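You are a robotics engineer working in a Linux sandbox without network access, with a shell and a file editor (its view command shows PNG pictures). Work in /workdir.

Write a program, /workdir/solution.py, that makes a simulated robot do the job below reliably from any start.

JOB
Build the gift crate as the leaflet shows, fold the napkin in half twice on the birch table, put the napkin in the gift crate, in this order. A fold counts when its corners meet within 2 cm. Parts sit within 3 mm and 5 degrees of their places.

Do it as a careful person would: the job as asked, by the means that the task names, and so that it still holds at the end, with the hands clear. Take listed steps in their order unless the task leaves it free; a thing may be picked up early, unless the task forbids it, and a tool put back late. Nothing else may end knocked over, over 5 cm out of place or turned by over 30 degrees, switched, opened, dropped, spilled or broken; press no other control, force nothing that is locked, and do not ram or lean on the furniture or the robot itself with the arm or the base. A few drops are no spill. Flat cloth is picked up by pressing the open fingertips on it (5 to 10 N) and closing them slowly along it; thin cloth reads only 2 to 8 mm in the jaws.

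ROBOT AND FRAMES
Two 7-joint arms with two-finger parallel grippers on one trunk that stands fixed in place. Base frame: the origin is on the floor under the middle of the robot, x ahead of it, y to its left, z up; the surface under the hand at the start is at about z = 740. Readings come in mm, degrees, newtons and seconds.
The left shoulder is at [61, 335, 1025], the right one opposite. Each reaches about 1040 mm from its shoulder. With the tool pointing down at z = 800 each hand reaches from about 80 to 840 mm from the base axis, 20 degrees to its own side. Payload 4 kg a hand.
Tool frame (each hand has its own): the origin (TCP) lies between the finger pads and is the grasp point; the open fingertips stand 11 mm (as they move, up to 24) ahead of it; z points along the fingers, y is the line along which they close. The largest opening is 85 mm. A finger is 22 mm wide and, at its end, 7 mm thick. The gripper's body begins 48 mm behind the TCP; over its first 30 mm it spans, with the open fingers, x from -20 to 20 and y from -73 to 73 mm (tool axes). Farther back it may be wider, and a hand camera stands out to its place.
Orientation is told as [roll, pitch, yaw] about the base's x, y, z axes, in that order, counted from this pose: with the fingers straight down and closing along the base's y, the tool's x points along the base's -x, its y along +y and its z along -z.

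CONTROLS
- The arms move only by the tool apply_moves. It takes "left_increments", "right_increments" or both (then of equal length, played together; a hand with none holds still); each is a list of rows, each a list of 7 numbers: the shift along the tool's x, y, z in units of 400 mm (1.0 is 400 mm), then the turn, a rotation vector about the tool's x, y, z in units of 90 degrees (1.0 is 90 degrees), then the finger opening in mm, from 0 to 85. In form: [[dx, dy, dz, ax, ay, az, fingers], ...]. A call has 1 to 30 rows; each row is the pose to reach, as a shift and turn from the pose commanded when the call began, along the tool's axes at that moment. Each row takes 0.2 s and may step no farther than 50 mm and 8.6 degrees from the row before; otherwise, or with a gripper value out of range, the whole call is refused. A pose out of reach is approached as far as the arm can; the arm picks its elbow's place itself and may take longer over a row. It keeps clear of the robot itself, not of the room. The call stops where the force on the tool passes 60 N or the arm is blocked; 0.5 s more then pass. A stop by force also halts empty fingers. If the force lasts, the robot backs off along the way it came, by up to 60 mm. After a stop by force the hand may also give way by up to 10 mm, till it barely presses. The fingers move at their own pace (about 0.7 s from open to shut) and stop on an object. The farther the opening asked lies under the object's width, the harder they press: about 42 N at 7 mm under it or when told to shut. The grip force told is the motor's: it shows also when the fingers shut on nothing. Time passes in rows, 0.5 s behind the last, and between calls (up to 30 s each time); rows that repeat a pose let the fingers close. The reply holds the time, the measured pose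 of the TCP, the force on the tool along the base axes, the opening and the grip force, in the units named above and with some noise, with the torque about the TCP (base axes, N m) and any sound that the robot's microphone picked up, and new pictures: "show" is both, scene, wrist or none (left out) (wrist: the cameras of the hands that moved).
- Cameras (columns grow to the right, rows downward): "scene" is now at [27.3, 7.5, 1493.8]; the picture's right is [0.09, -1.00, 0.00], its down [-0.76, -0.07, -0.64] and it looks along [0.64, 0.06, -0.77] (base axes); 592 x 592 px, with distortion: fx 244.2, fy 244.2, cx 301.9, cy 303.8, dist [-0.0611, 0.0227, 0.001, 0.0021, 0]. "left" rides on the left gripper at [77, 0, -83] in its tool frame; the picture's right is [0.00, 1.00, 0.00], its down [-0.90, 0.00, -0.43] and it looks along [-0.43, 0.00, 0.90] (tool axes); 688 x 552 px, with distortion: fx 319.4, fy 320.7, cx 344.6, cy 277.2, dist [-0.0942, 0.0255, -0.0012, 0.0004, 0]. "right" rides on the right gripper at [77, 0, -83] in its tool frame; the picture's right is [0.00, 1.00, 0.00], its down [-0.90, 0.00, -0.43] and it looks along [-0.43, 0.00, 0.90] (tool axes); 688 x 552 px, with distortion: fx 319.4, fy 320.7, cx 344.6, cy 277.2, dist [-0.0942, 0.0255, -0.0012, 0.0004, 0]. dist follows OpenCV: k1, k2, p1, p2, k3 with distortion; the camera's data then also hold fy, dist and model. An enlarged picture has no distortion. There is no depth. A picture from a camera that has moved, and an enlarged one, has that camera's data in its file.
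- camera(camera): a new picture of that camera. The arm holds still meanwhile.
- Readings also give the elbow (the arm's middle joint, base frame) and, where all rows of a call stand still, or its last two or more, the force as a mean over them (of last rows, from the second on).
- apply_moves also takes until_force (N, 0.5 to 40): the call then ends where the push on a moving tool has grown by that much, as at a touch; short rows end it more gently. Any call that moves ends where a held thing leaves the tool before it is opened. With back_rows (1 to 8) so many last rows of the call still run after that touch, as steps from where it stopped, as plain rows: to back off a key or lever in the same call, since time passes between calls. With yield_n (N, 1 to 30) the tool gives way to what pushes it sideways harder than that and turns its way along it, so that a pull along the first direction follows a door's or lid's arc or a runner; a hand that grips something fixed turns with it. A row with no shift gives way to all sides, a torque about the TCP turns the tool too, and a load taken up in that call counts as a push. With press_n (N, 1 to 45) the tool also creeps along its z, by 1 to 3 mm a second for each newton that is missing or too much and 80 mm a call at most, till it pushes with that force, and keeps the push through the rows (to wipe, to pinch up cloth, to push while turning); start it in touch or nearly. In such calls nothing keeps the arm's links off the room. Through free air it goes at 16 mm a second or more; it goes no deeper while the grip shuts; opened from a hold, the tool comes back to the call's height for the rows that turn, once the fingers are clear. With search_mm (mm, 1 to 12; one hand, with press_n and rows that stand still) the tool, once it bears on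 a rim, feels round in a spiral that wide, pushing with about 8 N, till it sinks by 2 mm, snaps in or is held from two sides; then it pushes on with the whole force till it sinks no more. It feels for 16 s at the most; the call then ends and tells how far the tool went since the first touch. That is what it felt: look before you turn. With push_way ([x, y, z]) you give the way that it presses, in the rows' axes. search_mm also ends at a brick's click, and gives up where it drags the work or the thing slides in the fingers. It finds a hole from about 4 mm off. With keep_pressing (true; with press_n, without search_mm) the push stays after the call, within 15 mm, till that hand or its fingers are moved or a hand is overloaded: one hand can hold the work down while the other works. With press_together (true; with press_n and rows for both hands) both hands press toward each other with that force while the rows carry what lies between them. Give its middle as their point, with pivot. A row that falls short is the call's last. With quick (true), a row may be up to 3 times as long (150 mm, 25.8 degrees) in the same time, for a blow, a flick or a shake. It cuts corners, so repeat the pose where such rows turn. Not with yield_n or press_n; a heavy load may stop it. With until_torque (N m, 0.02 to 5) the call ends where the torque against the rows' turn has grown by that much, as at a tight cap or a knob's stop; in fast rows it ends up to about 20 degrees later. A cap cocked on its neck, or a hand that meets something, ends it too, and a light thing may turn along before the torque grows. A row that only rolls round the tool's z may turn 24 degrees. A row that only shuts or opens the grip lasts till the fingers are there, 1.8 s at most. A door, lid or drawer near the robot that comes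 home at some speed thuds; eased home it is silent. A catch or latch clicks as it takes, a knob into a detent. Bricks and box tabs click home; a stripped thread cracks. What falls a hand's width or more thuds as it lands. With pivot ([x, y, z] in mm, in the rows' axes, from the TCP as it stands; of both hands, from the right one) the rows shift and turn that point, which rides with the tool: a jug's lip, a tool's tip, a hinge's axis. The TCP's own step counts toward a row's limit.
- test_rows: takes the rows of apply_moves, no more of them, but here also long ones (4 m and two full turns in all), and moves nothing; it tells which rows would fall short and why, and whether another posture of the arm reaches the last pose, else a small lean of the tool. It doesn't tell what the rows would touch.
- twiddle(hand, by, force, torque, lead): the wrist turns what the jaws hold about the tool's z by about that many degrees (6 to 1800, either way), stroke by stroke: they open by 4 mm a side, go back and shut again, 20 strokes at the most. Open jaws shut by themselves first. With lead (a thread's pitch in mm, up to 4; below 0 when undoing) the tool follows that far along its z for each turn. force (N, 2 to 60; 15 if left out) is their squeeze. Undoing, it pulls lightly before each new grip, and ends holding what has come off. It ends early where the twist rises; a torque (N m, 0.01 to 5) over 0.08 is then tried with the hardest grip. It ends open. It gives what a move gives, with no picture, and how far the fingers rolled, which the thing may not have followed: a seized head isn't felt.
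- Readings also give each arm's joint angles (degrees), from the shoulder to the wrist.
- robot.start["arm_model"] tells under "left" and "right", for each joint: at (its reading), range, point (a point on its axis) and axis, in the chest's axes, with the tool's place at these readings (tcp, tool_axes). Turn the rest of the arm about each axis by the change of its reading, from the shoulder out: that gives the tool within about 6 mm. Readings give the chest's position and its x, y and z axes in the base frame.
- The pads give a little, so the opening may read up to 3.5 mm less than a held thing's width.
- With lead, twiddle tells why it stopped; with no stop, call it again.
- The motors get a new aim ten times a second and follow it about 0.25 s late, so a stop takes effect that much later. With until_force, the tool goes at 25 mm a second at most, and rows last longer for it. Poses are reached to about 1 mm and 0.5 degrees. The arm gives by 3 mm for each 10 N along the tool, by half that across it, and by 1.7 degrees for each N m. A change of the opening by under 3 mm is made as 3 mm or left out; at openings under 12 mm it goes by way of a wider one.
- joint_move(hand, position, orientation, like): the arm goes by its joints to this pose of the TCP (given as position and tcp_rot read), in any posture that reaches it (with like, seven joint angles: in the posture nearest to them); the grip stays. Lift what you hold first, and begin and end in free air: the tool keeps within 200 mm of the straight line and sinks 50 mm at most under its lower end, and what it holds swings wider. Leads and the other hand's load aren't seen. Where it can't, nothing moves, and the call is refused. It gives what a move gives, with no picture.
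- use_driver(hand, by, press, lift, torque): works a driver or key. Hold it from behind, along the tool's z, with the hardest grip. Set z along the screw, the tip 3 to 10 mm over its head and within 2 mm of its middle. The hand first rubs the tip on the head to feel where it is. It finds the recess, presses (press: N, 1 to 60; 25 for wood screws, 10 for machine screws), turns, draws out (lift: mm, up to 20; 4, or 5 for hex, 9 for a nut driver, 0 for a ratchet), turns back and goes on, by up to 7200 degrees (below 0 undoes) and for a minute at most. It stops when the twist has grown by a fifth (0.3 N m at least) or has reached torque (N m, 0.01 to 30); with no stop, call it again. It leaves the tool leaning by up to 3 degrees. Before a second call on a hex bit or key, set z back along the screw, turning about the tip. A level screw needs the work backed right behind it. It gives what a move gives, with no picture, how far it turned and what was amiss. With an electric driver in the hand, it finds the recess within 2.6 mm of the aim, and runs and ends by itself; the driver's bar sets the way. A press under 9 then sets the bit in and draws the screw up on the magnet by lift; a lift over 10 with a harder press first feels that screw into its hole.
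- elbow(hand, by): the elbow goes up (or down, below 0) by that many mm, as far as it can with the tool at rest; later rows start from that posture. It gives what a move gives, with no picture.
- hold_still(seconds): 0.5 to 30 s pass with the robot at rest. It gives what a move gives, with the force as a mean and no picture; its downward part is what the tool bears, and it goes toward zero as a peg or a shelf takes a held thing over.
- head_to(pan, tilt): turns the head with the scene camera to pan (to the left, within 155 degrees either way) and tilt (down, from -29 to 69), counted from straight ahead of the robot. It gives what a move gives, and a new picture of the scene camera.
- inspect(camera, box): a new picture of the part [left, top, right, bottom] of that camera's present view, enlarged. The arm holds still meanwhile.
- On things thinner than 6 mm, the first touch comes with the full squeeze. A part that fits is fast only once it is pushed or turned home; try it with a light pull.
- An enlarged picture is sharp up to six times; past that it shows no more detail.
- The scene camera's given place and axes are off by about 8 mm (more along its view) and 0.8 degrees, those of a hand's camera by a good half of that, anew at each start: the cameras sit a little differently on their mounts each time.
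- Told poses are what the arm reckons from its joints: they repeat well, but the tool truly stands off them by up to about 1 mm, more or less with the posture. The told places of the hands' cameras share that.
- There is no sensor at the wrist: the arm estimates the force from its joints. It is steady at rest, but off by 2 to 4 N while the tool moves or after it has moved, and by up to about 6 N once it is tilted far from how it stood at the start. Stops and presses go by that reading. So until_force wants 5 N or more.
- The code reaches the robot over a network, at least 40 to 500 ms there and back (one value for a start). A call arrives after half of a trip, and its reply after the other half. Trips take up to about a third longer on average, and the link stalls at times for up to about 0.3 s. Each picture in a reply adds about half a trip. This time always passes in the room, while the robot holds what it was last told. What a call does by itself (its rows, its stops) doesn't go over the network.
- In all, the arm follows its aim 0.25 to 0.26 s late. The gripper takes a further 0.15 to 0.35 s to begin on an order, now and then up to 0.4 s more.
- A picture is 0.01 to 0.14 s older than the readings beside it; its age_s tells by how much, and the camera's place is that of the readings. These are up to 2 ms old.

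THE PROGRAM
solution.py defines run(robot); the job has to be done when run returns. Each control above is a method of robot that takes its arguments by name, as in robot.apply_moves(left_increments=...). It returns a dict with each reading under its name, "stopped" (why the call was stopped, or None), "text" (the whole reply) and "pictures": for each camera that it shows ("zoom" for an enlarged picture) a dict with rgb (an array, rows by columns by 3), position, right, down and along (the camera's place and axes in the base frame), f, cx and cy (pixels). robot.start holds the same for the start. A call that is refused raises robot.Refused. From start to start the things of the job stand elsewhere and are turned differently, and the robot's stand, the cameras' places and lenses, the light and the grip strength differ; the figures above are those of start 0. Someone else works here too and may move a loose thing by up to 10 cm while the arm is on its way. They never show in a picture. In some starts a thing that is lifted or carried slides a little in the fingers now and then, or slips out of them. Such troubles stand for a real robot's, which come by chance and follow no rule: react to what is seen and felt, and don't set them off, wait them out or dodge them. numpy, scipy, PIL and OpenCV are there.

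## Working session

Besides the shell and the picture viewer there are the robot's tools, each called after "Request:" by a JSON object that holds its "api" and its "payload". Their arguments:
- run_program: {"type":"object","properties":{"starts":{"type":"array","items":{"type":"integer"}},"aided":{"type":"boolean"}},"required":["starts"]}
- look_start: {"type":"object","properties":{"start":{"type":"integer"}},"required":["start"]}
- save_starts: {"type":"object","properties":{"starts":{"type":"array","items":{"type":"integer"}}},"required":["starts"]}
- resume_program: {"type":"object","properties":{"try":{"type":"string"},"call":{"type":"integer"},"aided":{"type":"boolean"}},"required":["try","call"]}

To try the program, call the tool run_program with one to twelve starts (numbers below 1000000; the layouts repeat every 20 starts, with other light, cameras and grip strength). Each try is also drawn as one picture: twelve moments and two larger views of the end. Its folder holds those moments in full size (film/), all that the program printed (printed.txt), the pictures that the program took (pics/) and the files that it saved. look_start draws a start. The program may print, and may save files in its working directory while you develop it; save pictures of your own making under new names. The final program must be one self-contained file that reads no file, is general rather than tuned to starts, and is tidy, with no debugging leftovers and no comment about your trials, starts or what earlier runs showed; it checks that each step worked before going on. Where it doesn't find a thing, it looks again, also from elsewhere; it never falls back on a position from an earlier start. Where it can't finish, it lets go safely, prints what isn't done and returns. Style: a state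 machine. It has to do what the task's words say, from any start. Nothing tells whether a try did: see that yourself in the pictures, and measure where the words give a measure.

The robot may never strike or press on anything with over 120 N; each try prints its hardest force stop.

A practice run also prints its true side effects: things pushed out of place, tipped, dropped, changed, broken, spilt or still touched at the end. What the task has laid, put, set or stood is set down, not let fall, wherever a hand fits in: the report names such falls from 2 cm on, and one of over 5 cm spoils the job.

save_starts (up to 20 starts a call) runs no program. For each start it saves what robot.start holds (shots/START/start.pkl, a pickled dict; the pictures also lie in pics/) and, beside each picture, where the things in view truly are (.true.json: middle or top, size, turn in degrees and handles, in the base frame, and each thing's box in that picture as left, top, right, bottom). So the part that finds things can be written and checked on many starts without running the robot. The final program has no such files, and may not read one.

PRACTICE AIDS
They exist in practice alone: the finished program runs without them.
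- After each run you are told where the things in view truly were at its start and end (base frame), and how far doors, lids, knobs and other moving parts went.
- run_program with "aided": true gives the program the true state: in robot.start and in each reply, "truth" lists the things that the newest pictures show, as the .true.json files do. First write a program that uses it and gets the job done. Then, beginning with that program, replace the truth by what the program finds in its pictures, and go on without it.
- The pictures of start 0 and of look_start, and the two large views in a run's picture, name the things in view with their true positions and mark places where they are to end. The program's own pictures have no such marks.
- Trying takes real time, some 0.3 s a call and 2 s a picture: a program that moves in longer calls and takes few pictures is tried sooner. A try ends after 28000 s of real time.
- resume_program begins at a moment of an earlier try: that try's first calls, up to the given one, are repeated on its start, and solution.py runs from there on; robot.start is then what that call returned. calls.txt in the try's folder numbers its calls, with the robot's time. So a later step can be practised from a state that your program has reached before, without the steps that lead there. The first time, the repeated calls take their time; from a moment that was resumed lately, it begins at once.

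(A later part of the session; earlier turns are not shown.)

```bash
cd /workdir; cat src/d_cloth.py; cat src/a_core.py
```

```text
# ---------------------------------------------------------------- seeing the napkin

FIELD, STRIPE = 32.5, 7.5       # the check has 8 by 8 yellow fields and white stripes; two stripes are hems
QUARTER_SIDE = 149.0            # of the napkin when folded twice, without its hems
TRAY_SIZE, TRAY_HEIGHT = np.array([170.0, 200.0]), 16.0


def yellow(view, points):
    """How surely (0 to 1) the points show the napkin's yellow fields."""
    red, blue = view.tints(points)
    return ramp(blue, -0.38, -0.6) * ramp(red, 0.55, 0.45) * view.shows(points)


def table_edge(view, inside, outward, length, grain):
    """How far outward from a point on the table its edge lies: the first step in colour sharper than its grain."""
    steps = np.arange(0, length, 1.0)
    points = inside + steps[:, None, None] * outward + np.arange(-70, 70, 4.0)[:, None] * np.cross(UP, outward)
    colours = view.colours(points)
    change = np.median((colours[:-6] - colours[6:]) * view.shows(points[6:])[..., None], 1)
    sharpness = np.linalg.norm(ndimage.gaussian_filter1d(change, 1.5, axis=0), axis=1) / np.linalg.norm(colours[0].mean(0))
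    first = np.argmax(sharpness >= min(grain, sharpness.max()))
    dbg('edge step', round(sharpness[first:first + 9].max(), 2), round(sharpness[:max(1, first - 6)].max(), 2))
    return float(steps[first + np.argmax(sharpness[first:first + 9])] + 3)


class Tray:
    def __init__(self, middle, yaw):
        self.middle, self.yaw = np.array(middle, float), float(yaw)

    def gap_to(self, points):
        """From the rim outward; below 0 inside."""
        beyond = abs((np.asarray(points) - self.middle) @ turn(UP, self.yaw))[..., :2] - TRAY_SIZE / 2
        return np.linalg.norm(np.maximum(beyond, 0), axis=-1) + np.minimum(beyond.max(-1), 0)


def find_tray(view, about, reach):
    """The tray, full or empty, by its rim against the wood, and the fit (up to 1)."""
    grid = Grid(about - reach - 150, about + reach + 150, about[2], 1.5)
    blue = view.tints(grid.points)[1]
    wood = ramp(blue, -0.06, -0.16) * ramp(blue, -0.62, -0.5) * view.shows(grid.points)
    other = (1 - wood) * view.shows(grid.points)
    shares = np.linspace(-0.8, 0.8, 14)[:, None]
    near = np.linalg.norm(grid.points - about, axis=-1) <= reach
    best = (-1.0, None)
    for yaw in np.arange(-45, 45, 1.5):
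        outward = np.repeat([heading(yaw + side)[:2] for side in range(0, 360, 90)], len(shares), 0)
        rim = (outward @ turn(UP, yaw)[:2, :2] + np.tile(shares, (4, 1)) * (outward @ turn(UP, yaw - 90)[:2, :2]))
        rim = rim * TRAY_SIZE / 2 @ turn(UP, -yaw)[:2, :2]
        fits = near * (slid_mean(other, (rim - 2.5 * outward) / grid.step)
                       + slid_mean(wood, (rim + 3.5 * outward) / grid.step) - 1)
        if fits.max() > best[0]:
            best = (float(fits.max()), Tray(grid.point(peak(fits)), yaw))
    return best[1], best[0]


class Cloth:
    """The napkin in a picture, taken to lie level. The outline runs round its yellow fields."""

    def __init__(self, view, grid, allowed):
        self.view, self.grid = view, grid
        self.yellow = yellow(view, grid.points) * allowed
        fields = ndimage.binary_opening(self.yellow > 0.5, iterations=2).astype(np.uint8)
        disc = cv2.getStructuringElement(cv2.MORPH_ELLIPSE, (int(24 / grid.step) | 1,) * 2)
        joined = cv2.morphologyEx(fields, cv2.MORPH_CLOSE, disc, borderValue=0)
        contours = cv2.findContours(joined, cv2.RETR_EXTERNAL, cv2.CHAIN_APPROX_NONE)[0]
        contour = max(contours, key=cv2.contourArea, default=np.zeros((1, 1, 2), np.int32))
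        self.mask = cv2.fillPoly(np.zeros_like(fields), [contour], 1) > 0
        self.depth = (ndimage.distance_transform_edt(self.mask) - ndimage.distance_transform_edt(~self.mask)) * grid.step
        self.area = self.mask.sum() * grid.step ** 2
        self.middle = grid.points[self.mask].mean(0)
        self.yaw = self.weave()
        self.ahead, self.aside = heading(self.yaw), heading(self.yaw + 90)
        _, _, boxes, middles = cv2.connectedComponentsWithStats(fields * self.mask, connectivity=4)
        sizes = boxes[:, cv2.CC_STAT_AREA] * (grid.step / FIELD) ** 2
        self.fields = self.lattice(grid.point(middles[(sizes > 0.5) & (sizes < 1.3), ::-1]))
        self.count = int(np.isfinite(self.fields[..., 0]).sum())

    @property
    def found(self):
        return self.area > 5000

    @property
    def folds(self):
        """1 for a half that lies across, 2 for a quarter, and 0 for any other shape."""
        depth, width = self.size(self.ahead), self.size(self.aside)
        if not 120 < depth < 185 or self.area < 0.8 * depth * width:
            return 0
        return 1 if 270 < width < 330 else 2 if 120 < width < 185 else 0

    def weave(self):
        """The yaw, within 45 degrees of 0, along which the stripes run."""
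        along_x, along_y = np.gradient(ndimage.gaussian_filter(self.yellow, 2 / self.grid.step))
        slopes = (along_x + 1j * along_y)[self.mask]
        return float(np.degrees(np.angle((slopes ** 4 / (abs(slopes) ** 2 + 1e-9)).sum())) / 4)

    def lattice(self, middles):
        """The fields' middles in rows (away from the robot) and columns (to its left); NaN where none fits in."""
        best = {}
        for first in np.argsort(np.linalg.norm(middles - self.middle, axis=1))[:6]:
            found, queue = {(0, 0): first}, [(0, 0)]
            for row, column in queue:
                for more_rows, more_columns in ((1, 0), (-1, 0), (0, 1), (0, -1)):
                    cell = (row + more_rows, column + more_columns)
                    expected = middles[found[row, column]] + 38 * (more_rows * self.ahead + more_columns * self.aside)
                    gaps = np.linalg.norm(middles - expected, axis=1)
                    if cell not in found and gaps.min() < 11 and gaps.argmin() not in found.values():
                        found[cell] = gaps.argmin()
                        queue.append(cell)
            best = max(best, found, key=len)
        fields = np.full((41, 41, 3), np.nan)
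        for (row, column), k in best.items():
            fields[row + 20, column + 20] = middles[k]
        seen = np.isfinite(fields[..., 0])
        return fields[seen.sum(1) >= 3][:, seen.sum(0) >= 2]

    def farthest(self, yaw, inset, least_x=0.0):
        """Of the points that lie so far inside the outline, the farthest in a direction."""
        points = self.grid.points[self.depth >= min(inset, self.depth.max())]
        points = points[points[:, 0] >= min(least_x, points[:, 0].max())]
        return points[np.argmax(points @ heading(yaw))]

    def profile(self, image, point, way, steps, half_width):
        """An image's values along a strip, row by row."""
        aside = np.linspace(-half_width, half_width, 9)[:, None, None] * np.cross(UP, way)
        return self.grid.read(image.astype(np.float32), point + aside + steps[:, None] * way)

    def border(self, point, outward, half_width=14.0):
        """Where the outline lies, seen from a point in the given direction."""
        steps = np.arange(-60, 340, 0.5)
        inside = self.profile(self.mask, point, outward, steps, half_width) > 0.5
        return point + outward * np.percentile(np.where(inside, steps, steps[0]).max(1), 65)

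    def size(self, way):
        return dist(self.border(self.middle, way, 40), self.border(self.middle, -way, 40))

    def stripe(self, point, across, reach=19.0):
        """The middle of the white stripe that lies nearest to a point, across the given direction."""
        steps = np.arange(-reach - 6, reach + 6, 0.5)
        white = 1 - np.median(self.profile(self.yellow, point, across, steps, 11), 0)
        rough = steps[np.argmax(ndimage.gaussian_filter1d(white, 5) * (abs(steps) <= reach))]
        return point + across * np.average(steps, weights=white * (abs(steps - rough) < 7) + 1e-9)

    def to_hem(self, way):
        """Of a direction and its opposite, the one in which the napkin ends with a white stripe."""
        def whiteness(outward):
            starts = self.middle + np.linspace(-0.3, 0.3, 9)[:, None] * np.cross(UP, way) * self.size(np.cross(UP, way))
            edges = np.array([self.border(start, outward, 5) for start in starts])
            return np.median(self.view.tints(edges + outward * 5)[1] - self.view.tints(edges + outward * 14)[1])

        dbg('hem', way, whiteness(way), whiteness(-way))
        return max((way, -way), key=whiteness)

    def still_shows_in(self, view):
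        """Whether the napkin lies where it did, as far as another picture shows."""
        points, depth = self.grid.points[::3, ::3], self.depth[::3, ::3]
        brightness, blue = view.colours(points)[..., 0], view.tints(points)[1]
        clear = view.shows(points) & (unit(view.position - points)[..., 2] > 0.6) & (depth > -50)
        clear &= brightness > 0.45 * np.percentile(np.append(brightness[clear], 0), 90)
        wood = np.percentile(np.append(blue[clear & (depth < -14)], -0.2), 70)
        bare = ndimage.binary_opening(clear & (blue > wood - 0.07), np.ones((6, 6))) & (depth > 10)
        stray = ndimage.binary_opening(clear & (yellow(view, points) > 0.5), np.ones((3, 3))) & (depth < -14)
        dbg('still', bare.sum(), stray.sum())
        return bare.sum() + stray.sum() < 25
"""Builds the gift crate, folds the napkin twice on the table and lays it in the crate.

Lengths are in mm and angles in degrees, in the base frame unless said otherwise.
"""
import collections
import itertools

import cv2
import numpy as np
from scipy import ndimage, optimize, stats
from scipy.spatial.transform import Rotation

UP = np.array([0.0, 0.0, 1.0])
TOOL_DOWN = np.diag([-1.0, 1.0, -1.0])
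BIRCH_TINTS = np.array([0.13, -0.26])


class Trouble(Exception):
    """The job cannot be carried on."""


class Interrupted(Exception):
    """A move through free air was stopped: the hand met something or lost what it held."""


# ---------------------------------------------------------------- geometry

def unit(v):
    v = np.asarray(v, float)
    return v / np.linalg.norm(v, axis=-1, keepdims=True)


def dist(a, b):
    return float(np.linalg.norm(np.asarray(a, float) - np.asarray(b, float)))


def heading(yaw):
    return np.array([np.cos(np.radians(yaw)), np.sin(np.radians(yaw)), 0.0])


def yaw_of(v):
    return float(np.degrees(np.arctan2(v[1], v[0])))


def nearest_turn(angle, to, period=360.0):
    """The angle, give or take whole periods, that lies nearest to another."""
    return to + (angle - to + period / 2) % period - period / 2


def at_height(p, z):
    return np.array([p[0], p[1], z], float)


def turn(axis, angle):
    return Rotation.from_rotvec(unit(axis) * angle, degrees=True).as_matrix()


def tool_axes(yaw, lean=0.0):
    """Fingers down and turned by yaw; a lean above 0 tips the hand toward its camera's side."""
    return turn(UP, yaw) @ turn([0, 1, 0], -lean) @ TOOL_DOWN


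def fingertip_reach(opening):
    """How far the fingertips stand ahead of the TCP."""
    return float(np.interp(opening, [0, 14, 26, 40, 60, 85], [24.0, 24.4, 23.9, 22.4, 18.8, 11.0]))


# ---------------------------------------------------------------- pictures

class View:
    """A picture with its camera, set right by the mount's error (shift, rotation vector) and the colour cast."""

    def __init__(self, picture, mount=np.zeros(6), cast=np.zeros(2)):
        self.picture, self.cast = picture, cast
        self.rgb = np.asarray(picture["rgb"])
        self.height, self.width = self.rgb.shape[:2]
        self.set_mount(mount)
        self.focal = np.array([picture["f"], picture.get("fy", picture["f"])], float)
        self.centre = np.array([picture["cx"], picture["cy"]], float) - 0.5
        self.distortion = np.array(picture.get("dist", np.zeros(5)), float)
        self.smooth = cv2.GaussianBlur(self.rgb.astype(np.float32), (0, 0), 0.8)

    def set_mount(self, mount):
        told = np.column_stack([self.picture[k] for k in ("right", "down", "along")])
        self.position = np.asarray(self.picture["position"], float) + told @ mount[:3]
        self.axes = told @ Rotation.from_rotvec(mount[3:], degrees=True).as_matrix()

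    def _distort(self, x, y):
        k1, k2, p1, p2, k3 = self.distortion
        r2 = x * x + y * y
        gain = 1 + r2 * (k1 + r2 * (k2 + r2 * k3))
        return (x * gain + 2 * p1 * x * y + p2 * (r2 + 2 * x * x),
                y * gain + p1 * (r2 + 2 * y * y) + 2 * p2 * x * y)

    def project(self, points):
        local = (np.asarray(points, float) - self.position) @ self.axes
        depth = np.maximum(local[..., 2], 1.0)
        x, y = self._distort(np.clip(local[..., 0] / depth, -9, 9), np.clip(local[..., 1] / depth, -9, 9))
        return np.stack([x, y], -1) * self.focal + self.centre

    def ray(self, pixels):
        seen = (np.asarray(pixels, float) - self.centre) / self.focal
        ideal = seen.copy()
        for _ in range(12):
            ideal += seen - np.stack(self._distort(ideal[..., 0], ideal[..., 1]), -1)
        return unit(np.concatenate([ideal, np.ones_like(ideal[..., :1])], -1) @ self.axes.T)

    def on_level(self, pixels, z):
        rays = self.ray(pixels)
        return self.position + rays * ((z - self.position[2]) / rays[..., 2:])

    def shows(self, points, margin=2):
        px = self.project(points)
        return ((px[..., 0] >= margin) & (px[..., 0] < self.width - margin)
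                & (px[..., 1] >= margin) & (px[..., 1] < self.height - margin))

    def mm_per_pixel(self, point):
        return dist(point, self.position) / self.focal[0]

    def colours(self, points):
        return sample(self.smooth, self.project(points))

    def tints(self, points):
        """Red and blue against green, as log ratios: shade hardly changes them."""
        colours = self.colours(points)
        red, green, blue = np.moveaxis(np.log(colours + 8.0), -1, 0)
        cut_off = 0.12 * ramp(colours[..., 0], 235, 252) * ramp(red - green, 0.1, 0.25)
        return red - green + cut_off - self.cast[0], blue - green - self.cast[1]

    def outline_fit(self, points, tangents, shifts, faint):
        """How well (up to 1) a model outline lies on the picture's edges, for each shift in pixels.

        faint is the relative step in colour per pixel that counts as half an edge.
        """
        pixels = self.project(points)
        along = unit(self.project(points + 0.1 * tangents) - pixels)
        at = pixels + shifts[..., None, :]
        level = np.linalg.norm(sample(self.smooth, at), axis=-1) + 20
        edge, clutter = (np.linalg.norm(sample(self.smooth, at + d / 2) - sample(self.smooth, at - d / 2), axis=-1)
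                         for d in (along[:, ::-1] * [1, -1], along))
        return ((edge - clutter) / (edge + clutter + faint * level)).mean(-1)


def square_of_shifts(span, step):
    steps = np.arange(-span, span + step / 2, step)
    return np.stack(np.meshgrid(steps, steps, indexing="ij"), -1)


def sample(image, pixels):
    shape = pixels.shape[:-1]
    flat = pixels.astype(np.float32).reshape(-1, 2)
    flat = np.pad(flat, ((0, -len(flat) % 1024), (0, 0))).reshape(-1, 1024, 2)
    found = cv2.remap(image, flat, None, cv2.INTER_LINEAR, borderMode=cv2.BORDER_REPLICATE)
    return found.reshape(-1, *image.shape[2:])[:int(np.prod(shape))].reshape(*shape, *image.shape[2:])


def ramp(values, zero, one):
    return np.clip((values - zero) / (one - zero), 0, 1)


class Grid:
    """A level raster in space: rows run along x, columns along y."""

    def __init__(self, low, high, z, step):
        self.low, self.z, self.step = np.array(low[:2], float), z, step
        x, y = np.meshgrid(np.arange(low[0], high[0], step), np.arange(low[1], high[1], step), indexing="ij")
        self.points = np.stack([x, y, np.full_like(x, z, dtype=float)], -1)
        self.shape = x.shape

    def point(self, cells):
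        xy = self.low + np.asarray(cells, float) * self.step
        return np.concatenate([xy, np.full_like(xy[..., :1], self.z)], -1)

    def cell(self, points):
        return (np.asarray(points, float)[..., :2] - self.low) / self.step

    def read(self, image, points):
        return ndimage.map_coordinates(image, np.moveaxis(self.cell(points), -1, 0), order=1)


def colour_cast(view, bare):
    """The tints that a camera gives to white, judged by the table round a bare spot."""
    return view.cast + np.median(view.tints(Grid(bare - 75, bare + 75, bare[2], 5).points), (1, 2)) - BIRCH_TINTS


def peak(scores):
    """Place of the highest score in a 2D array, between its cells."""
    best = np.array(np.unravel_index(np.argmax(scores), scores.shape))
    place = best.astype(float)
    for axis, step in enumerate(np.eye(2, dtype=int)):
        if 0 < best[axis] < scores.shape[axis] - 1:
            a, b, c = (scores[tuple(best + k * step)] for k in (-1, 0, 1))
            place[axis] += 0.5 * (a - c) / min(a - 2 * b + c, -1e-9)
    return place


# ---------------------------------------------------------------- arms

class Hand:
    """One arm with its gripper and camera. A pose is a pair: the TCP's position and the tool's axes."""

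    def __init__(self, robot, side):
        self.robot, self.side = robot, side
        self.sign = 1 if side == "left" else -1
        self.shoulder = np.array(robot.start["arm_model"][side]["point"][1]) + robot.start["chest position"]
        self.mount, self.cast = np.zeros(6), np.zeros(2)
        self.note(robot.start)
        self.opening = min(self.width, 85.0)

    def note(self, reply):
        self.position = np.array(reply[self.side + "_position"], float)
        self.axes = Rotation.from_euler("xyz", reply[self.side + "_tcp_rot"], degrees=True).as_matrix() @ TOOL_DOWN
        self.width = reply[self.side + "_grip_width"]
        self.joints = reply[self.side + "_joint angles"]
        self.stopped = reply["stopped"]
        self.reply = reply

    @property
    def pose(self):
        return self.position, self.axes

    @property
    def tip(self):
        return self.position + self.axes[:, 2] * fingertip_reach(self.opening)

    @property
    def holds(self):
        return self.opening == 0 and self.width > 0.9

    def wrist_yaw(self, axes):
        """Yaw, counted within the range that this arm's wrist turns through."""
        return nearest_turn(yaw_of(axes[:, 1]) - 90, 140 * self.sign)

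    def reaches(self, position, axes):
        wrist = position - 309.5 * axes[:, 2]
        bend = self.sign * (self.wrist_yaw(axes) - yaw_of(wrist - self.shoulder))
        return 256 < dist(wrist, self.shoulder) < 720 and 5 < bend < 325

    def within_reach(self, point, axes, ahead=24.0):
        """The pose with this point so far ahead of the TCP, leaning and turned as far as the arm needs it."""
        bend = self.sign * (self.wrist_yaw(axes) - yaw_of(point - self.shoulder))
        axes = turn(UP, self.sign * (np.clip(bend, 8, 322) - bend)) @ axes
        hinge = np.cross(UP, self.shoulder - point)
        for lean in sorted(np.arange(-55, 56), key=abs):
            leaning = turn(hinge, lean) @ axes
            if 265 < dist(point - (309.5 + ahead) * leaning[:, 2], self.shoulder) < 712:
                return point - ahead * leaning[:, 2], leaning
        raise Trouble("a place is out of reach")

    def passable(self, position, axes):
        """The pose, raised if the arm cannot fold so far, and drawn in if it cannot stretch so far."""
        wrist = position - 309.5 * axes[:, 2] - self.shoulder
        out = np.linalg.norm(wrist[:2])
        if np.linalg.norm(wrist) < 255:
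            position = position + UP * (np.sqrt(255 ** 2 - out ** 2) - wrist[2])
        elif np.linalg.norm(wrist) > 722:
            position = position - unit(at_height(wrist, 0)) * (out - np.sqrt(722 ** 2 - wrist[2] ** 2))
        return position, axes

    def way(self, start, end):
        """The straight way between two poses, as a function of its share, and the angle turned on it."""
        spin = self.wrist_yaw(end[1]) - self.wrist_yaw(start[1])
        rest = Rotation.from_matrix(start[1].T @ turn(UP, -spin) @ end[1]).as_rotvec(degrees=True)

        def pose_at(share):
            return (start[0] + (end[0] - start[0]) * share,
                    turn(UP, spin * share) @ start[1] @ Rotation.from_rotvec(rest * share, degrees=True).as_matrix())

        return pose_at, abs(spin) + np.linalg.norm(rest)

    def path(self, stops, step=40.0, swing=8.0):
        """Poses along straight ways from here through the stops; the wrist turns as its range allows."""
        poses = [self.pose]
        for stop in stops:
            pose_at, angle = self.way(poses[-1], stop)
            count = int(np.ceil(max(dist(stop[0], poses[-1][0]) / step, angle / swing) - 1e-3))
            poses += [pose_at(share) for share in np.linspace(0, 1, count + 1)[1:]]
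        return poses[1:] or poses

    def row(self, pose):
        shift = self.axes.T @ (pose[0] - self.position) / 400
        spin = Rotation.from_matrix(self.axes.T @ pose[1]).as_rotvec(degrees=True) / 90
        return [float(v) for v in (*shift, *spin, self.opening)]

    def command(self, poses, **options):
        self.note(self.robot.apply_moves(**{self.side + "_increments": [self.row(pose) for pose in poses]}, **options))

    def go(self, *stops, opening=None, step=40.0):
        """Through free air by way of the stops."""
        if opening is not None:
            self.opening = opening
        poses = [self.passable(*pose) for pose in self.path(stops, step)]
        while poses:
            chunk, poses = poses[:14], poses[14:]
            self.command(self.path(chunk, 49.0, 8.5)[:30])
            if self.stopped:
                raise Interrupted(self.stopped)
            if dist(self.position, chunk[-1][0]) > 12 or dist(self.axes, chunk[-1][1]) > 0.15:
                raise Interrupted("the arm fell short")

    def feel(self, position, axes, force=6.0, step=2.5):
        """Slowly toward a pose, until the hand meets something. Tells whether it did."""
        self.command(self.path([(position, axes)], max(step, dist(position, self.position) / 30)), until_force=force)
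        return bool(self.stopped)

    def settle(self, position, axes):
        """Small corrections until the pose is met closely."""
        for _ in range(4):
            off = np.degrees(Rotation.from_matrix(self.axes.T @ axes).magnitude())
            if dist(self.position[:2], position[:2]) + 1.8 * off < 0.7 and abs(self.position[2] - position[2]) < 1.5:
                break
            self.go((position, axes))

    def rise(self, z, step=40.0):
        if self.position[2] < z - 3:
            self.go((at_height(self.position, z), self.axes), step=step)

    def grip(self, opening):
        self.opening = opening
        self.command([self.pose] * 3)

    def take_posture(self, position, yaw):
        """Goes to a pose with the elbow up and out, and the wrist's range centred as planned."""
        bearing = yaw_of(position - self.shoulder) * self.sign
        like = [-bearing - 20, 25, -30, 95, 15, 62, float(np.clip(165 + bearing - self.sign * yaw, -170, 170))]
        self.note(self.robot.joint_move(hand=self.side, position=[float(v) for v in position],
                                        orientation=[0.0, 0.0, float(nearest_turn(yaw, 0))], like=like))

    def look(self):
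        return View(_seen(self.robot.camera(camera=self.side))["pictures"][self.side], self.mount, self.cast)

    def look_closer(self, view, points, margin):
        """An enlarged picture round the points, with a margin in pixels."""
        pixels, size = view.project(points), np.array([view.width, view.height], float)
        low, high = pixels.min(0) - margin, pixels.max(0) + margin
        half = size / 2 * np.clip(((high - low) / size).max(), 1 / 6, 1)
        middle = np.clip((low + high) / 2, half, size - half)
        box = [int(round(v)) for v in (*(middle - half), *(middle + half))]
        return View(self.robot.inspect(camera=self.side, box=box)["pictures"]["zoom"], self.mount, self.cast)


def command_all(poses, **options):
    """Plays the poses of one or both hands, given by hand, in one call."""
    robot = next(iter(poses)).robot
    reply = robot.apply_moves(**{hand.side + "_increments": [hand.row(pose) for pose in own]
                                 for hand, own in poses.items()}, **options)
    for hand in poses:
        hand.note(reply)
    return reply["stopped"]


def go_together(hands, stops, step):
    """Moves the hands in step; each stop holds a pose for each of them."""
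    stops = list(stops)
    while stops:
        poses, last = {hand: [] for hand in hands}, [hand.pose for hand in hands]
        while stops:
            ways = [hand.way(start, end) for hand, start, end in zip(hands, last, stops[0])]
            count = int(np.ceil(max(max(dist(start[0], end[0]) / step, angle / 7, 0.1)
                                    for start, end, (_, angle) in zip(last, stops[0], ways))))
            shares = np.linspace(0, 1, count + 1)[1:31 - len(poses[hands[0]])]
            for hand, (pose_at, _) in zip(hands, ways):
                poses[hand] += [pose_at(share) for share in shares]
            if len(shares) < count:
                break
            last = stops.pop(0)
        if command_all(poses):
            raise Interrupted(hands[0].stopped)
        if any(dist(hand.position, poses[hand][-1][0]) > 12 for hand in hands):
            raise Interrupted("an arm fell short")
```

```bash
cd /workdir; cat src/c_crate.py; cat dev/mk; cat dev/u2; cat dev/t27.py; cat dev/t28.py; ls dev; ls runs | tail -20
```

```text
# ---------------------------------------------------------------- seeing the crate

BASE_SIDE, BASE_HEIGHT = 236.0, 11.0
PEG_RADIUS, PEG_HEIGHT, PEG_TIP_RADIUS, PEG_TAPER = 2.8, 49.0, 1.4, 4.0

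# The leaflet's steps 2 to 6, slat by slat: colour, layer, and the side's direction from the crate's middle.
LEAFLET = [(colour, layer, side)
           for layer, colour in enumerate(("purple", "orange", "purple", "orange", "purple"))
           for side in ((0, 180) if colour == "purple" else (90, 270))]


class Crate:
    """The crate's base: the middle of its upper face, and its turn (0 when square to the robot)."""

    def __init__(self, middle, yaw):
        self.middle, self.yaw = np.array(middle, float), float(yaw)

    def pegs(self):
        return np.array([self.middle + heading(self.yaw + 45 + 90 * k) * HOLE_SPAN / np.sqrt(2) for k in range(4)])

    def place_of(self, step):
        colour, layer, side = LEAFLET[step]
        middle = self.middle + heading(self.yaw + side) * HOLE_SPAN / 2 + UP * SLAT_HEIGHT * (layer + 1)
        return Slat(colour, [middle + heading(self.yaw + side + 90) * HOLE_SPAN / 2 * end for end in (-1, 1)])

    def covers(self, points, margin=0.0):
        offset = np.asarray(points)[..., :2] - self.middle[:2]
        return np.maximum(*(abs(offset @ heading(self.yaw + a)[:2]) for a in (0, 90))) < BASE_SIDE / 2 + margin


def slid_mean(image, offsets):
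    """For each cell, the mean of the image at these offsets (in cells) from it."""
    offsets = np.round(offsets).astype(int)
    pad = int(abs(offsets).max())
    wide = np.pad(image, pad)
    rows, columns = image.shape
    return sum(wide[pad + r:pad + r + rows, pad + c:pad + c + columns] for r, c in offsets) / len(offsets)


def find_crate(view, grid, built, about_yaw):
    """Rough pose of the crate, by its base's outline or the slats already on it, and the fit (up to 1)."""
    colours = view.colours(grid.points)
    red, blue = view.tints(grid.points)
    seen = view.shows(grid.points)
    light = colours.sum(-1) > 0.45 * np.percentile(colours.sum(-1)[seen], 80)
    wood = (seen & light & (red > -0.1) & (red < 0.27) & (blue < -0.07)).astype(np.float32)
    wood = cv2.blur(wood, (int(130 / grid.step),) * 2, borderType=cv2.BORDER_CONSTANT)
    slopes = np.array(np.gradient(colours, axis=(0, 1))) / (colours.mean(-1, keepdims=True) + 12)
    steps = range(max(0, built - 4), built)
    paints = [paint(view, grid.points + UP * SLAT_HEIGHT * (LEAFLET[s][1] + 1), LEAFLET[s][0]) for s in steps]
    shares = np.linspace(0.04, 0.96, 12)[:, None]
    best = (-1.0, None)
    for yaw in about_yaw + np.arange(-45, 45, 1.5):
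        terms = []
        for step, painted in zip(steps, paints):
            holes = Crate(np.zeros(3), yaw).place_of(step).holes[:, :2]
            terms.append(slid_mean(painted, (holes[0] + (holes[1] - holes[0]) * shares) / grid.step))
        for side in range(0, 360, 90) if built < 3 else ():
            out, along = heading(yaw + side)[:2], heading(yaw + side + 90)[:2]
            edge, clutter = (np.linalg.norm(slopes[0] * d[0] + slopes[1] * d[1], axis=-1) for d in (out, along))
            edges = seen * (edge - clutter) / (edge + clutter + 0.05)
            terms.append(slid_mean(edges, (out / 2 + along * (shares - 0.5)) * BASE_SIDE / grid.step))
        fits = (np.mean(terms, 0) * 2 + np.min(terms, 0)) / 3 * ramp(wood, 0.3, 0.7)
        if fits.max() > best[0]:
            best = (float(fits.max()), Crate(grid.point(peak(fits)), yaw))
    return best[1], best[0]


def peg_outline(view, foot, covered):
    """Points and tangents of what the camera sees of a peg above the height that slats cover."""
    toward = unit((view.position - foot) * [1, 1, 0])
    aside = np.cross(UP, toward)
    angles = np.linspace(0, 2 * np.pi, 20, endpoint=False)[:, None]
    spokes = np.cos(angles) * toward + np.sin(angles) * aside
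    points, tangents = [foot + UP * PEG_HEIGHT + PEG_TIP_RADIUS * spokes], [np.cross(UP, spokes)]
    heights = np.linspace(covered + 1, PEG_HEIGHT - PEG_TAPER, 14)[:, None]
    for side in (-1, 1):
        points.append(foot + side * PEG_RADIUS * aside + UP * heights)
        tangents.append(np.tile(UP, (len(heights), 1)))
    return np.concatenate(points), np.concatenate(tangents)


def peg_in_hole(view, foot, slat_top):
    """How well the picture shows a peg's tip standing out of a slat."""
    points, tangents = peg_outline(view, foot, min(slat_top - foot[2], PEG_HEIGHT - PEG_TAPER - 2))
    return float(view.outline_fit(points, tangents, square_of_shifts(5, 0.5), 0.03).max())


def fit_crate(views, crate, built, reach, pegs):
    """The crate's exact pose from its pegs, within reach (mm) of a guess, and each peg's fit."""
    covered = SLAT_HEIGHT * ((built + 1) // 2)
    maps = []
    for k in pegs:
        foot = crate.pegs()[k]
        tip = foot + UP * PEG_HEIGHT
        for view in views:
            if view.shows(np.array([tip, foot + UP * covered]), 6).all():
                span = np.ceil(1.6 * reach / view.mm_per_pixel(tip))
                step = max(0.5, span / 30)
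                fits = view.outline_fit(*peg_outline(view, foot, covered), square_of_shifts(span, step), 0.03)
                maps.append((k, view, span, step, fits))
    if not maps:
        return crate, np.zeros(len(pegs))
    arms = crate.pegs() - crate.middle

    def peg_fits(changes):
        found = np.zeros((4, len(changes)))
        for k, view, span, step, fits in maps:
            tip = crate.pegs()[k] + UP * PEG_HEIGHT
            moved = changes * [1, 1, 0] + changes[:, 2:] * unit(np.cross(UP, arms[k]))
            cells = (view.project(tip + moved) - view.project(tip) + span) / step
            found[k] += ndimage.map_coordinates(fits, cells.T, order=1) / sum(m[0] == k for m in maps)
        return found

    change = np.zeros(3)
    for span, step in ((reach, max(0.4, reach / 16)), (0.7, 0.1)):
        changes = change + np.array(list(itertools.product(np.arange(-span, span + step / 2, step), repeat=3)))
        change = changes[np.argmax(peg_fits(changes).sum(0))]
    yaw = crate.yaw + np.degrees(change[2] / np.linalg.norm(arms[0]))
    return Crate(crate.middle + change * [1, 1, 0], yaw), peg_fits(change[None])[list(pegs), 0]


def see_peg_tip(view, guess, reach):
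    """Pixel of the pale spot that a peg's tip makes in the finished crate's upper slat."""
    grid = Grid(guess - reach - 8, guess + reach + 8, guess[2], 0.5)
    purple = np.clip(view.tints(grid.points)[1], -0.2, 0.5)
    arcs = np.array([slid_mean(purple, arc * 5.5 / grid.step) for arc in np.split(SPOKES, 5)])
    spots = arcs.min(0) + arcs.mean(0) / 2 - ndimage.gaussian_filter(purple, 1.5 / grid.step)
    rough = grid.point(peak(np.where(np.linalg.norm(grid.points - guess, axis=-1) <= reach + 1, spots, -1)))
    weights = np.maximum(grid.read(arcs.mean(0), rough[None]) - purple, 0) * (np.linalg.norm(grid.points - rough, axis=-1) < 4.5)
    return view.project(np.average(grid.points.reshape(-1, 3), 0, weights.ravel() + 1e-9))


def calibrate_on_pegs(views, crate):
    """A camera's mount error from pictures of the finished crate, and how far (pixels) the pegs then stray."""
    values = np.zeros(10)

    def tips(values):
        return Crate(crate.middle + values[6:9], crate.yaw + values[9]).pegs() + UP * (PEG_HEIGHT - 2.5)

    for reach in (18, 5):
        pixels = np.array([[see_peg_tip(view, tip, reach) for tip in tips(values)] for view in views])

        def errors(values):
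            for view in views:
                view.set_mount(values[:6])
            missed = [view.project(tips(values)) for view in views] - pixels
            return np.concatenate([missed.ravel(), values / [15, 15, 15, 2, 2, 2, 3, 3, 2, 1]])

        values = optimize.least_squares(errors, values, loss="cauchy", f_scale=reach / 8).x
    dbg('pegs', values)
    return values[:6], float(np.percentile(abs(errors(values)[:-10]), 65))


def slat_sits(view, place):
    """Whether a slat shows at its place, and not farther out as it would if it sat higher."""
    along = np.linspace(-85, 85, 18)[:, None]
    away = np.sign((place.middle - view.position) @ place.axes()[:, 1])
    upon = paint(view, place.points(along, [-4.0, 0.0, 4.0]), place.colour)
    beyond = paint(view, place.points(along, away * (SLAT_WIDTH / 2 + 3)), place.colour)
    return upon.mean(0).min() > 0.6 and beyond.mean() < 0.3


# ---------------------------------------------------------------- the leaflet, which stands in the way

STAND_WIDTH, STAND_DEPTH, STAND_HEIGHT = 420.0, 193.0, 265.0
UP_FACE = unit([STAND_DEPTH / 2, 0, STAND_HEIGHT])

# Balls (x, y, z, radius in the tool's frame) that take in the gripper, its camera and the wrist.
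HAND_BALLS = np.array([[0, 0, 0, 25], [0, -43, -62, 23], [0, 43, -62, 23], [77, 0, -95, 30],
                       [0, 0, -120, 48], [0, 0, -200, 48], [0, 0, -290, 50]], float)


class Stand:
    """The leaflet, which stands like a tent: the right end of its front foot, and its turn."""

    def __init__(self, corner, yaw):
        self.corner, self.axes = np.array(corner, float), turn(UP, yaw)

    def gap_to(self, points):
        x, y, z = np.moveaxis((points - self.corner) @ self.axes, -1, 0)
        out, up = unit([STAND_HEIGHT, STAND_DEPTH / 2])
        face = np.maximum((abs(x - STAND_DEPTH / 2) - STAND_DEPTH / 2) * out + z * up, z - STAND_HEIGHT)
        return np.hypot(np.maximum(face, 0), np.maximum(abs(y - STAND_WIDTH / 2) - STAND_WIDTH / 2, 0))

    def gap_to_hand(self, position, axes, balls=HAND_BALLS):
        return float((self.gap_to(position + balls[:, :3] @ axes.T) - balls[:, 3]).min())

    def in_front(self, position, room=140.0):
        """The nearest point with that much room to the line of the front foot."""
        return position - self.axes[:, 0] * max(0.0, (position - self.corner) @ self.axes[:, 0] + room)


def paper(red, blue):
    return ramp(abs(red), 0.17, 0.11) * ramp(abs(blue), 0.18, 0.11)


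def find_stand(views, table_z):
    """The leaflet by its lower and right edges, where paper meets wood, and by its print; with the fit (up to 1)."""
    feet = np.linspace(15, STAND_WIDTH / 2, 8)[:, None] * [0, 1, 0]
    sides = np.linspace(12, 100, 6)[:, None] * UP_FACE
    face = (sides[:, None] + feet).reshape(-1, 3)
    best = np.array([640.0, -220.0, 0.0])
    for span, step, yaws, margin in ((210, 7, np.arange(-15, 16, 3.0), 9), (12, 1.5, np.arange(-3, 3.1, 0.75), 3)):
        on_paper = np.concatenate([feet + margin * UP_FACE, sides + [0, margin, 0]])
        on_wood = np.concatenate([feet - [margin, 0, 0], sides - [0, margin, 0]])
        corners = Grid(best - span, best + span, table_z, step).points.reshape(-1, 1, 3)
        fits = np.zeros((len(yaws), len(corners)))
        for fit, yaw in zip(fits, best[2] + yaws):
            inner, outer, print_ = (corners + points @ turn(UP, yaw).T for points in (on_paper, on_wood, face))
            edges = inked = 0.0
            for view in views:
                (red, blue), (_, wood_blue) = view.tints(inner), view.tints(outer)
                edges = np.maximum(edges, ramp(blue - wood_blue, 0.03, 0.2) * paper(red, blue) * view.shows(inner))
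                inked = np.maximum(inked, ((1 - paper(*view.tints(print_))) * view.shows(print_)).mean(1))
            fit += np.sqrt(edges[:, :len(feet)].mean(1) * edges[:, len(feet):].mean(1)) * ramp(inked, 0.05, 0.2)
        k, c = np.unravel_index(np.argmax(fits), fits.shape)
        best = np.array([*corners[c, 0, :2], best[2] + yaws[k]])
    return Stand(at_height(best, table_z), best[2]), float(fits.max())
# usage: mk eN [run to restore from]
cd /workdir; cat src/*.py dev/util.py dev/$1.py > solution.py
if [ -n "$2" ]; then python3 - $2 >> solution.py <<'F'
import sys
exec(open('dev/off.py').read())
out={}
for r in sys.argv[1].split(','):
    s=run_start(r); c=tcrate(s); k=tstand(s); L=open(f'runs/{r}/log.txt').read()
    e=re.search(r'edges (.*)',L); t=re.search(r'\ntray \[(.*?)\] (\S+)',L)
    out[r]=dict(mountR=run_mount(r).tolist(),castR=[float(x) for x in re.findall(r'\[([^\]]*)\]',[l for l in L.split('\n') if l.startswith('mount [')][0])[-1].split()] if '\nmount [' in '\n'+L else [0.05,-0.1],crate=(c.middle.tolist(),c.yaw),stand=(k.corner.tolist(),yaw_of(k.axes[:,0])),mount=logvec(r,'mount L').tolist() if 'mount L' in L else None,cast=logvec(r,'cast').tolist() if e else None,
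      edges=[float(x) for x in e.group(1).split()] if e else None,tray=([float(x) for x in t.group(1).split()],float(t.group(2))) if t else None)
print('SAVED=',list(out.values()))
F
fi
python3 -c "import solution"
python3 dev/uv.py $1 QUARTER slid hang | grep -v "half" | tr -d '\n' | sed 's/start/\nstart/g; s/   */ /g; s/VAR//; s/END[^=]*=/END/; s/han [^=]*=/han/g; s/QUA [^=]*=/QUA/; s/sli [^=]*=/sli/g; s/FROM_CORNER/FC/' | cut -c1-260; echo
exec(open('dev/off.py').read())
exec(open('dev/layouts.py').read())
def edge_view(r):
    s=run_start(r); c=tcrate(s); inside=np.array([420,c.middle[1]+370,740.]); best=None
    for p in pics(r,'left'):
        d=json.load(open(p[:-4]+'.json')); a=np.array(d['along']); P=np.array(d['position'])
        if P[2]>1150 and abs(P[0]-420)<8: return View(loadpic(p),logvec(r,'mount L'),logvec(r,'cast')),inside
    return None,None
if __name__=='__main__':
    ims=[]
    for r in runs_of(138,137,136,134):
        if 'mount L' not in open(f'runs/{r}/log.txt').read() or 'edges' not in open(f'runs/{r}/log.txt').read(): continue
        v,inside=edge_view(r)
        if v is None: continue
        g=Grid((150,inside[1]-70),(420,inside[1]+70),740,1.0); im=v.colours(g.points).transpose(1,0,2)[::2].copy()
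        e=LAYOUTS[run_start(r)%20]['edges']
        steps=np.arange(0,245,1.0); pts=inside+steps[:,None,None]*heading(180)+np.arange(-70,70,4.0)[:,None]*heading(90)
        gr=v.colours(pts)[...,1]; dr=ndimage.gaussian_filter1d(np.median(gr[:-6]-gr[6:],1),1.5); k=int(420-e[0]); red,blue=v.tints(pts)
        print(r,e[0],420-np.argmax(dr)-3,'drop at edge %.0f other %.0f inner %.0f'%(dr[k-6:k+8].max(),np.append(dr[k+14:],0).max(),dr[:k-10].max()),'g %.0f %.0f'%(np.median(gr[k-12]),np.median(gr[k+12])),'red %.2f %.2f blue %.2f %.2f'%(np.median(red[k-12]),np.median(red[k+12]),np.median(blue[k-12]),np.median(blue[k+12])))
        ims.append(im)
    save('v/a.png',tile(ims,5))
__name__='x'
exec(open('dev/t27.py').read())
OUT=[]
def dbg(*a): OUT.append(a[1:])
res=[]
for r in runs_of(138,137,136,134,122):
    t=open(f'runs/{r}/log.txt').read()
    if 'mount L' not in t or 'edges' not in t: continue
    v,inside=edge_view(r)
    if v is None: continue
    e=LAYOUTS[run_start(r)%20]['edges']
    n=inside[0]-table_edge(v,inside,heading(180),245); i2=np.array([n+170,inside[1]+200,740]); l=i2[1]+table_edge(v,i2,heading(90),230)-4.5
    res.append([n-e[0],l-e[1],*OUT[-2],*OUT[-1]])
res=np.array(res); print(len(res),res.min(0),res.max(0),np.sort(res[:,2])[:5],np.sort(res[:,4])[:5])
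at
bare.py
base.py
bs
cs
e1.py
e10.py
e11.py
e12.py
e13.py
e14.py
e15.py
e16.py
e17.py
e18.py
e19.py
e2.py
e20.py
e21.py
e22.py
e23.py
e24.py
e25.py
e26.py
e27.py
e28.py
e29.py
e3.py
e30.py
e31.py
e32.py
e33.py
e34.py
e34a.py
e35a.py
e36a.py
e37a.py
e38a.py
e4.py
e40a.py
e41.py
e42.py
e43.py
e44.py
e45.py
e46.py
e47.py
e48.py
e49.py
e5.py
e50.py
e51.py
e52.py
e53.py
e54.py
e55.py
e56.py
e57.py
e58.py
e59.py
e6.py
e60.py
e61.py
e62.py
e63.py
e64.py
e65.py
e66.py
e67.py
e7.py
e70.py
e71.py
e8.py
e9.py
evar.py
fold
full
held.pkl
ik.py
lastpics.py
layouts.py
lg
lib26.py
lib28.py
lib30.py
lib31.py
lib34.py
lib38.py
lib40.py
lib51.py
lib53.py
lib54.py
lib55.py
lib56.py
lib57.py
m.py
mark
mk
mkv.sh
mounts.pkl
nap.py
none.py
o2.py
odd.sh
off.py
old
ortho.py
ov.py
plan_all.py
rl
rs
s2
see
sh
sheet.py
sub.py
t1.py
t10.py
t11.py
t12.py
t13.py
t14.py
t15.py
t16.py
t17.py
t18.py
t19.py
t2.py
t20.py
t21.py
t22.py
t23.py
t24.py
t25.py
t26.py
t27.py
t28.py
t29.py
t3.py
t4.py
t5.py
t6.py
t7.py
t8.py
t9.py
u2
util.py
uv.py
var
138_start320
138_start321
138_start322
138_start323
138_start332
138_start333
138_start335
138_start336
139_start340
139_start341
139_start342
139_start343
139_start347
139_start348
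139_start352
139_start354
139_start356
139_start357
139_start358
139_start359
```

```bash
cd /workdir; cat dev/uv.py; for r in 134 135 136 138; do echo "== $r"; bash dev/u2 $r; done 2>&1 | cut -c1-230
```

```text
# usage: uv.py run# ; corners relative to c3 as (u out, v hem, z)
exec(open('dev/off.py').read())
import ast
for r in runs_of(*map(int,sys.argv[1].split(','))):
    if not os.path.exists(f'runs/{r}/log.txt'): continue
    out=[]; n=0
    for l in open(f'runs/{r}/log.txt'):
        key=l.split()[0] if l.strip() else ''
        if key=='VAR': out.append(l.strip().replace("'","")); continue
        if key in('TROUBLE','INTERRUPTED','int'): out.append('\n   '+l.strip()[:110]); continue
        m=re.search(r'T(\[\[.*?\]\])',l)
        if not m or key not in ('plough','patted','IN','END','dressed')+tuple(sys.argv[2:]): continue
        C=np.array(ast.literal_eval(m.group(1)),float); al=max(dist(a,b) for a in C for b in C)
        lab=key[:3]+(' '+l.split()[1] if key=='plough' else '')
        if al>250:
            d=[C[0]-C[3],C[1]-C[2]]; out.append(f"\n   {lab} half "+' '.join(f'{x[0]:.0f},{x[1]:.0f},{x[2]:.0f}' for x in d)); continue
        yaw=tcrate(run_start(r)).yaw if C[:,2].min()>750.5 and C[:,1].mean()<150 else 0
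        yaw=nearest_turn(yaw,0,90) if yaw else 0
        D=(C-C[3])@turn(UP,yaw); out.append(f"\n   {lab} "+' | '.join(f'{x[1]:.0f},{-x[0]:.0f},{x[2]:.0f}' for x in D[:3])+f'  ={al:.0f}')
    print(r[4:],''.join(out).replace('-0,','0,'))
== 134

start280  0 {FC: 76} INTERRUPTED stopped in row 14 (right hand): the held thing left the tool; the commanded pose is now the measur INTERRUPTED stopped in row 3 (right hand): the held thing left the tool; the commanded pose is now
start281 VAR 1 {FROM_CORNER: 60} QUA 4,1,1 | 7,2,3 | -2,-2,14 =15 pat 4,1,1 | 7,3,2 | -2,0,6 =10 sli10 han49 han47 IN 8,-1,1 | 6,2,2 | -5,3,6 =15 END 8,-1,1 | 6,2,2 | -5,3,6 =15
start282 VAR 2 {FROM_CORNER: 76} QUA 3,-5,2 | 4,-2,10 | -2,-6,13 =14 pat 3,-4,0 | 6,-7,2 | -1,-11,7 =13 sli14 han102 han103 IN 50,50,1 | 47,49,3 | 28,49,29 =71 END 50,50,1 | 47,49,3 | 28,49,29 =71
start283 VAR 3 {FROM_CORNER: 60} QUA 3,-2,1 | 6,-4,11 | -6,-11,18 =22 pat 3,-2,1 | 8,-6,2 | -1,-16,10 =19 sli20 han83 han84 IN 4,-1,1 | 5,-5,2 | -5,-15,16 =22 END 4,-1,1 | 5,-5,2 | -5,-15,16 =22
start284 VAR 4 {FROM_CORNER: 76} QUA 7,3,2 | 7,2,3 | -5,0,15 =18 pat 7,3,2 | 7,3,3 | -3,3,6 =11 sli11 han106 han105 IN 10,3,2 | 5,5,2 | -7,7,6 =18 END 10,3,2 | 5,5,2 | -7,7,6 =18
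start285 VAR 5 {FROM_CORNER: 60} INTERRUPTED stopped in row 10 (right hand): the held thing left the tool; the commanded pose is now the measur QUA 5,3,2 | 8,6,3 | -3,7,13 =15 pat 5,4,2 | 7,7,3 | -2,9,6 =11 sli10 han30 han30 IN 7,
start286 VAR 6 {FROM_CORNER: 76} INTERRUPTED stopped in row 4 (right hand): the held thing left the tool; the commanded pose is now the measure QUA 0,2,1 | 5,4,2 | -4,2,13 =14 pat -1,1,1 | 5,4,2 | -4,4,6 =10 sli10 han82 han77 IN 5
start287 VAR 7 {FROM_CORNER: 60} INTERRUPTED the arm fell short t=442.4 right p=[422.7 23.7 850.5] rot=[0.2, 11.3, -90.3] F=[-1.7, 1.0, 1.7] w INTERRUPTED it found no way there; nothing moved t=449.2 right p=[ 423.9 24.2 1058.8] r
start288 VAR 8 {FROM_CORNER: 76} QUA 2,-1,0 | 11,2,2 | 3,0,15 =15 pat 2,-1,0 | 11,3,0 | 4,2,4 =11 sli12 han82 han88 IN 7,-4,0 | 9,2,1 | 1,5,4 =12 END 7,-4,0 | 9,2,1 | 1,5,4 =12
start289 VAR 9 {FROM_CORNER: 60} QUA 3,1,1 | 11,0,9 | 0,-4,17 =17 pat 3,2,1 | 12,1,2 | 4,-1,6 =12 sli12 han46 han49 IN 6,1,1 | 10,2,2 | -1,-1,4 =11 END 6,1,1 | 10,2,2 | -1,-1,4 =11
start290 VAR 10 {FROM_CORNER: 76} QUA 3,2,1 | 13,4,1 | 4,3,5 =14 pat 3,2,1 | 13,5,1 | 3,5,3 =14 sli13 han73 han73 IN 38,35,0 | 40,39,0 | 29,43,7 =56 END 38,35,0 | 40,39,0 | 29,43,7 =56
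start291 VAR 11 {FROM_CORNER: 60} INTERRUPTED the arm fell short t=455.1 right p=[341.8 -39.9 911.7] rot=[0.0, 0.4, -89.9] F=[-0.1, 0.8, -0.5] w int [] int ['right hand out of reach, approached as far as the arm can: row 14 (row 1

== 135

start228  {FC: 55} sli12 han28 han29 IN 2,-4,1 | 2,-12,2 | 1,-3,7 =12 END12

== 136

start287  7 {FC: 47} QUA13 pat 2,-3,1 | 9,-1,2 | 1,-6,6 =10 sli19 han15 han16 IN 0,-5,1 | -3,-12,1 | -11,-5,7 =14 END14
start292 VAR 12 {FROM_CORNER: 56} INTERRUPTED stopped in row 6 (right hand): the held thing left the tool; the commanded pose is now the measure int ['stopped in row 6 (right hand): the held thing left the tool; the commanded pose
start293 VAR 13 {FROM_CORNER: 47} TROUBLE get_to_know keeps failing
start294 VAR 14 {FROM_CORNER: 56} QUA 1,2,1 | 9,8,1 | -1,6,7 =12 pat 2,2,1 | 10,8,1 | -1,7,2 =13 sli13 han25 han25 IN 3,-4,1 | 4,-10,2 | 4,1,2 =11 END 3,-4,1 | 4,-10,2 | 4,1,2 =11
start295 VAR 15 {FROM_CORNER: 47} TROUBLE get_to_know keeps failing
start296 VAR 16 {FROM_CORNER: 56} TROUBLE get_to_know keeps failing
start297 VAR 17 {FROM_CORNER: 47} TROUBLE get_to_know keeps failing
start298 VAR 18 {FROM_CORNER: 56}
start299 VAR 19 {FROM_CORNER: 47} QUA 3,0,1 | 16,0,1 | 7,-3,12 =16 pat 3,2,0 | 15,1,1 | 9,-6,4 =15 sli16 han17 han17 IN 1,-6,0 | 0,-19,1 | -9,-13,6 =19 END 1,-6,0 | 0,-19,1 | -9,-13,6 =19
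start300 VAR 0 {FROM_CORNER: 56} QUA -3,1,0 | 4,2,6 | -6,3,13 =15 pat -3,2,0 | 3,-1,1 | -8,2,4 =12 sli11 han29 han29 IN 0,-1,1 | -7,-7,2 | -5,6,9 =14 END 0,-1,1 | -7,-7,2 | -5,6,9 =14
start302 VAR 2 {FROM_CORNER: 56} QUA 3,0,1 | 9,3,2 | -1,-1,15 =17 pat 3,0,1 | 9,3,2 | 1,1,6 =10 sli12 han22 han27 IN 3,-3,1 | 0,-11,2 | -3,-3,6 =11 END 3,-3,1 | 0,-11,2 | -3,-3,6 =11
start303 VAR 3 {FROM_CORNER: 47} QUA 0,1,1 | 11,0,3 | -3,-1,15 =18 pat 1,1,1 | 11,1,2 | -1,1,6 =13 sli18 han18 han20 IN 1,-2,1 | -1,-13,1 | -4,-1,5 =13 END 1,-2,1 | -1,-13,1 | -4,-1,5 =13

== 138

start316  16 {} QUA27 pat 7,-2,0 | 13,0,0 | -2,-4,5 =16 sli21 han38 han36 IN 1,-10,1 | -3,-17,2 | -7,-3,6 =17 END17
start317 VAR 17 {} QUA 2,1,1 | 14,0,3 | 7,-5,11 =14 pat 2,1,1 | 14,0,2 | 8,-3,3 =14 sli15 han22 han21 IN 2,-4,2 | -8,-18,0 | -11,-13,2 =20 END 2,-4,2 | -8,-18,0 | -11,-13,2 =20
start318 VAR 18 {} TROUBLE spread_near keeps failing
start319 VAR 19 {} QUA -3,1,0 | 11,5,0 | 2,3,10 =15 pat -3,2,0 | 11,7,0 | 3,6,2 =15 sli14 han37 han39 IN 1,0,1 | 0,-14,0 | -2,-8,3 =14 END 1,0,1 | 0,-14,0 | -2,-8,3 =14
start320 VAR 0 {} QUA 2,2,1 | 10,5,9 | 0,4,14 =15 pat 2,1,1 | 10,5,3 | 1,5,6 =12 sli11 han30 han31 IN -4,-13,0 | -6,-24,2 | -7,-14,6 =25 END -4,-13,0 | -6,-24,2 | -7,-14,6 =25
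start321 VAR 1 {} QUA 2,3,1 | 6,5,4 | -4,4,16 =17 pat 3,4,1 | 7,6,2 | -2,6,7 =10 sli13 han30 han29 IN 4,-4,1 | -1,-11,2 | -1,-4,7 =11 END 4,-4,1 | -1,-11,2 | -1,-4,7 =11
start322 VAR 2 {} QUA 3,2,1 | 8,3,2 | -2,0,11 =14 pat 3,2,1 | 7,4,2 | -2,2,3 =9 sli11 sli18 TROUBLE spread_near keeps failing
start323 VAR 3 {} QUA 3,-5,1 | 10,2,1 | 1,1,15 =17 pat 3,-4,1 | 10,3,1 | 3,4,4 =10 sli10 han26 han30 IN -5,-5,1 | -4,-14,2 | -3,-8,5 =14 END -5,-5,1 | -4,-14,2 | -3,-8,5 =14
start332 VAR 12 {} QUA 2,0,1 | 7,6,1 | -4,4,13 =16 pat 3,1,1 | 7,6,1 | -2,6,5 =10 sli10 han25 han27 IN 2,-4,1 | 1,-8,2 | 0,1,6 =10 END 2,-4,1 | 1,-8,2 | 0,1,6 =10
start333 VAR 13 {} INTERRUPTED stopped in row 6 (right hand): the held thing left the tool; the commanded pose is now the measure INTERRUPTED stopped in row 6 (right hand): the held thing left the tool; the commanded pose is now t
start335 VAR 15 {} INTERRUPTED stopped in row 10 (right hand): the held thing left the tool; the commanded pose is now the measur QUA 3,2,1 | 8,2,2 | -3,0,14 =16 pat 3,1,1 | 8,2,2 | -3,2,6 =12 sli10 han30 han28 IN 1,-5,1 | -3,-9,2
start336 VAR 16 {} QUA 8,1,1 | 5,1,9 | -4,-3,14 =18 pat 8,0,1 | 8,-7,3 | -4,-6,6 =14 sli20 sli31 sli53 TROUBLE spread_near keeps failing
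```

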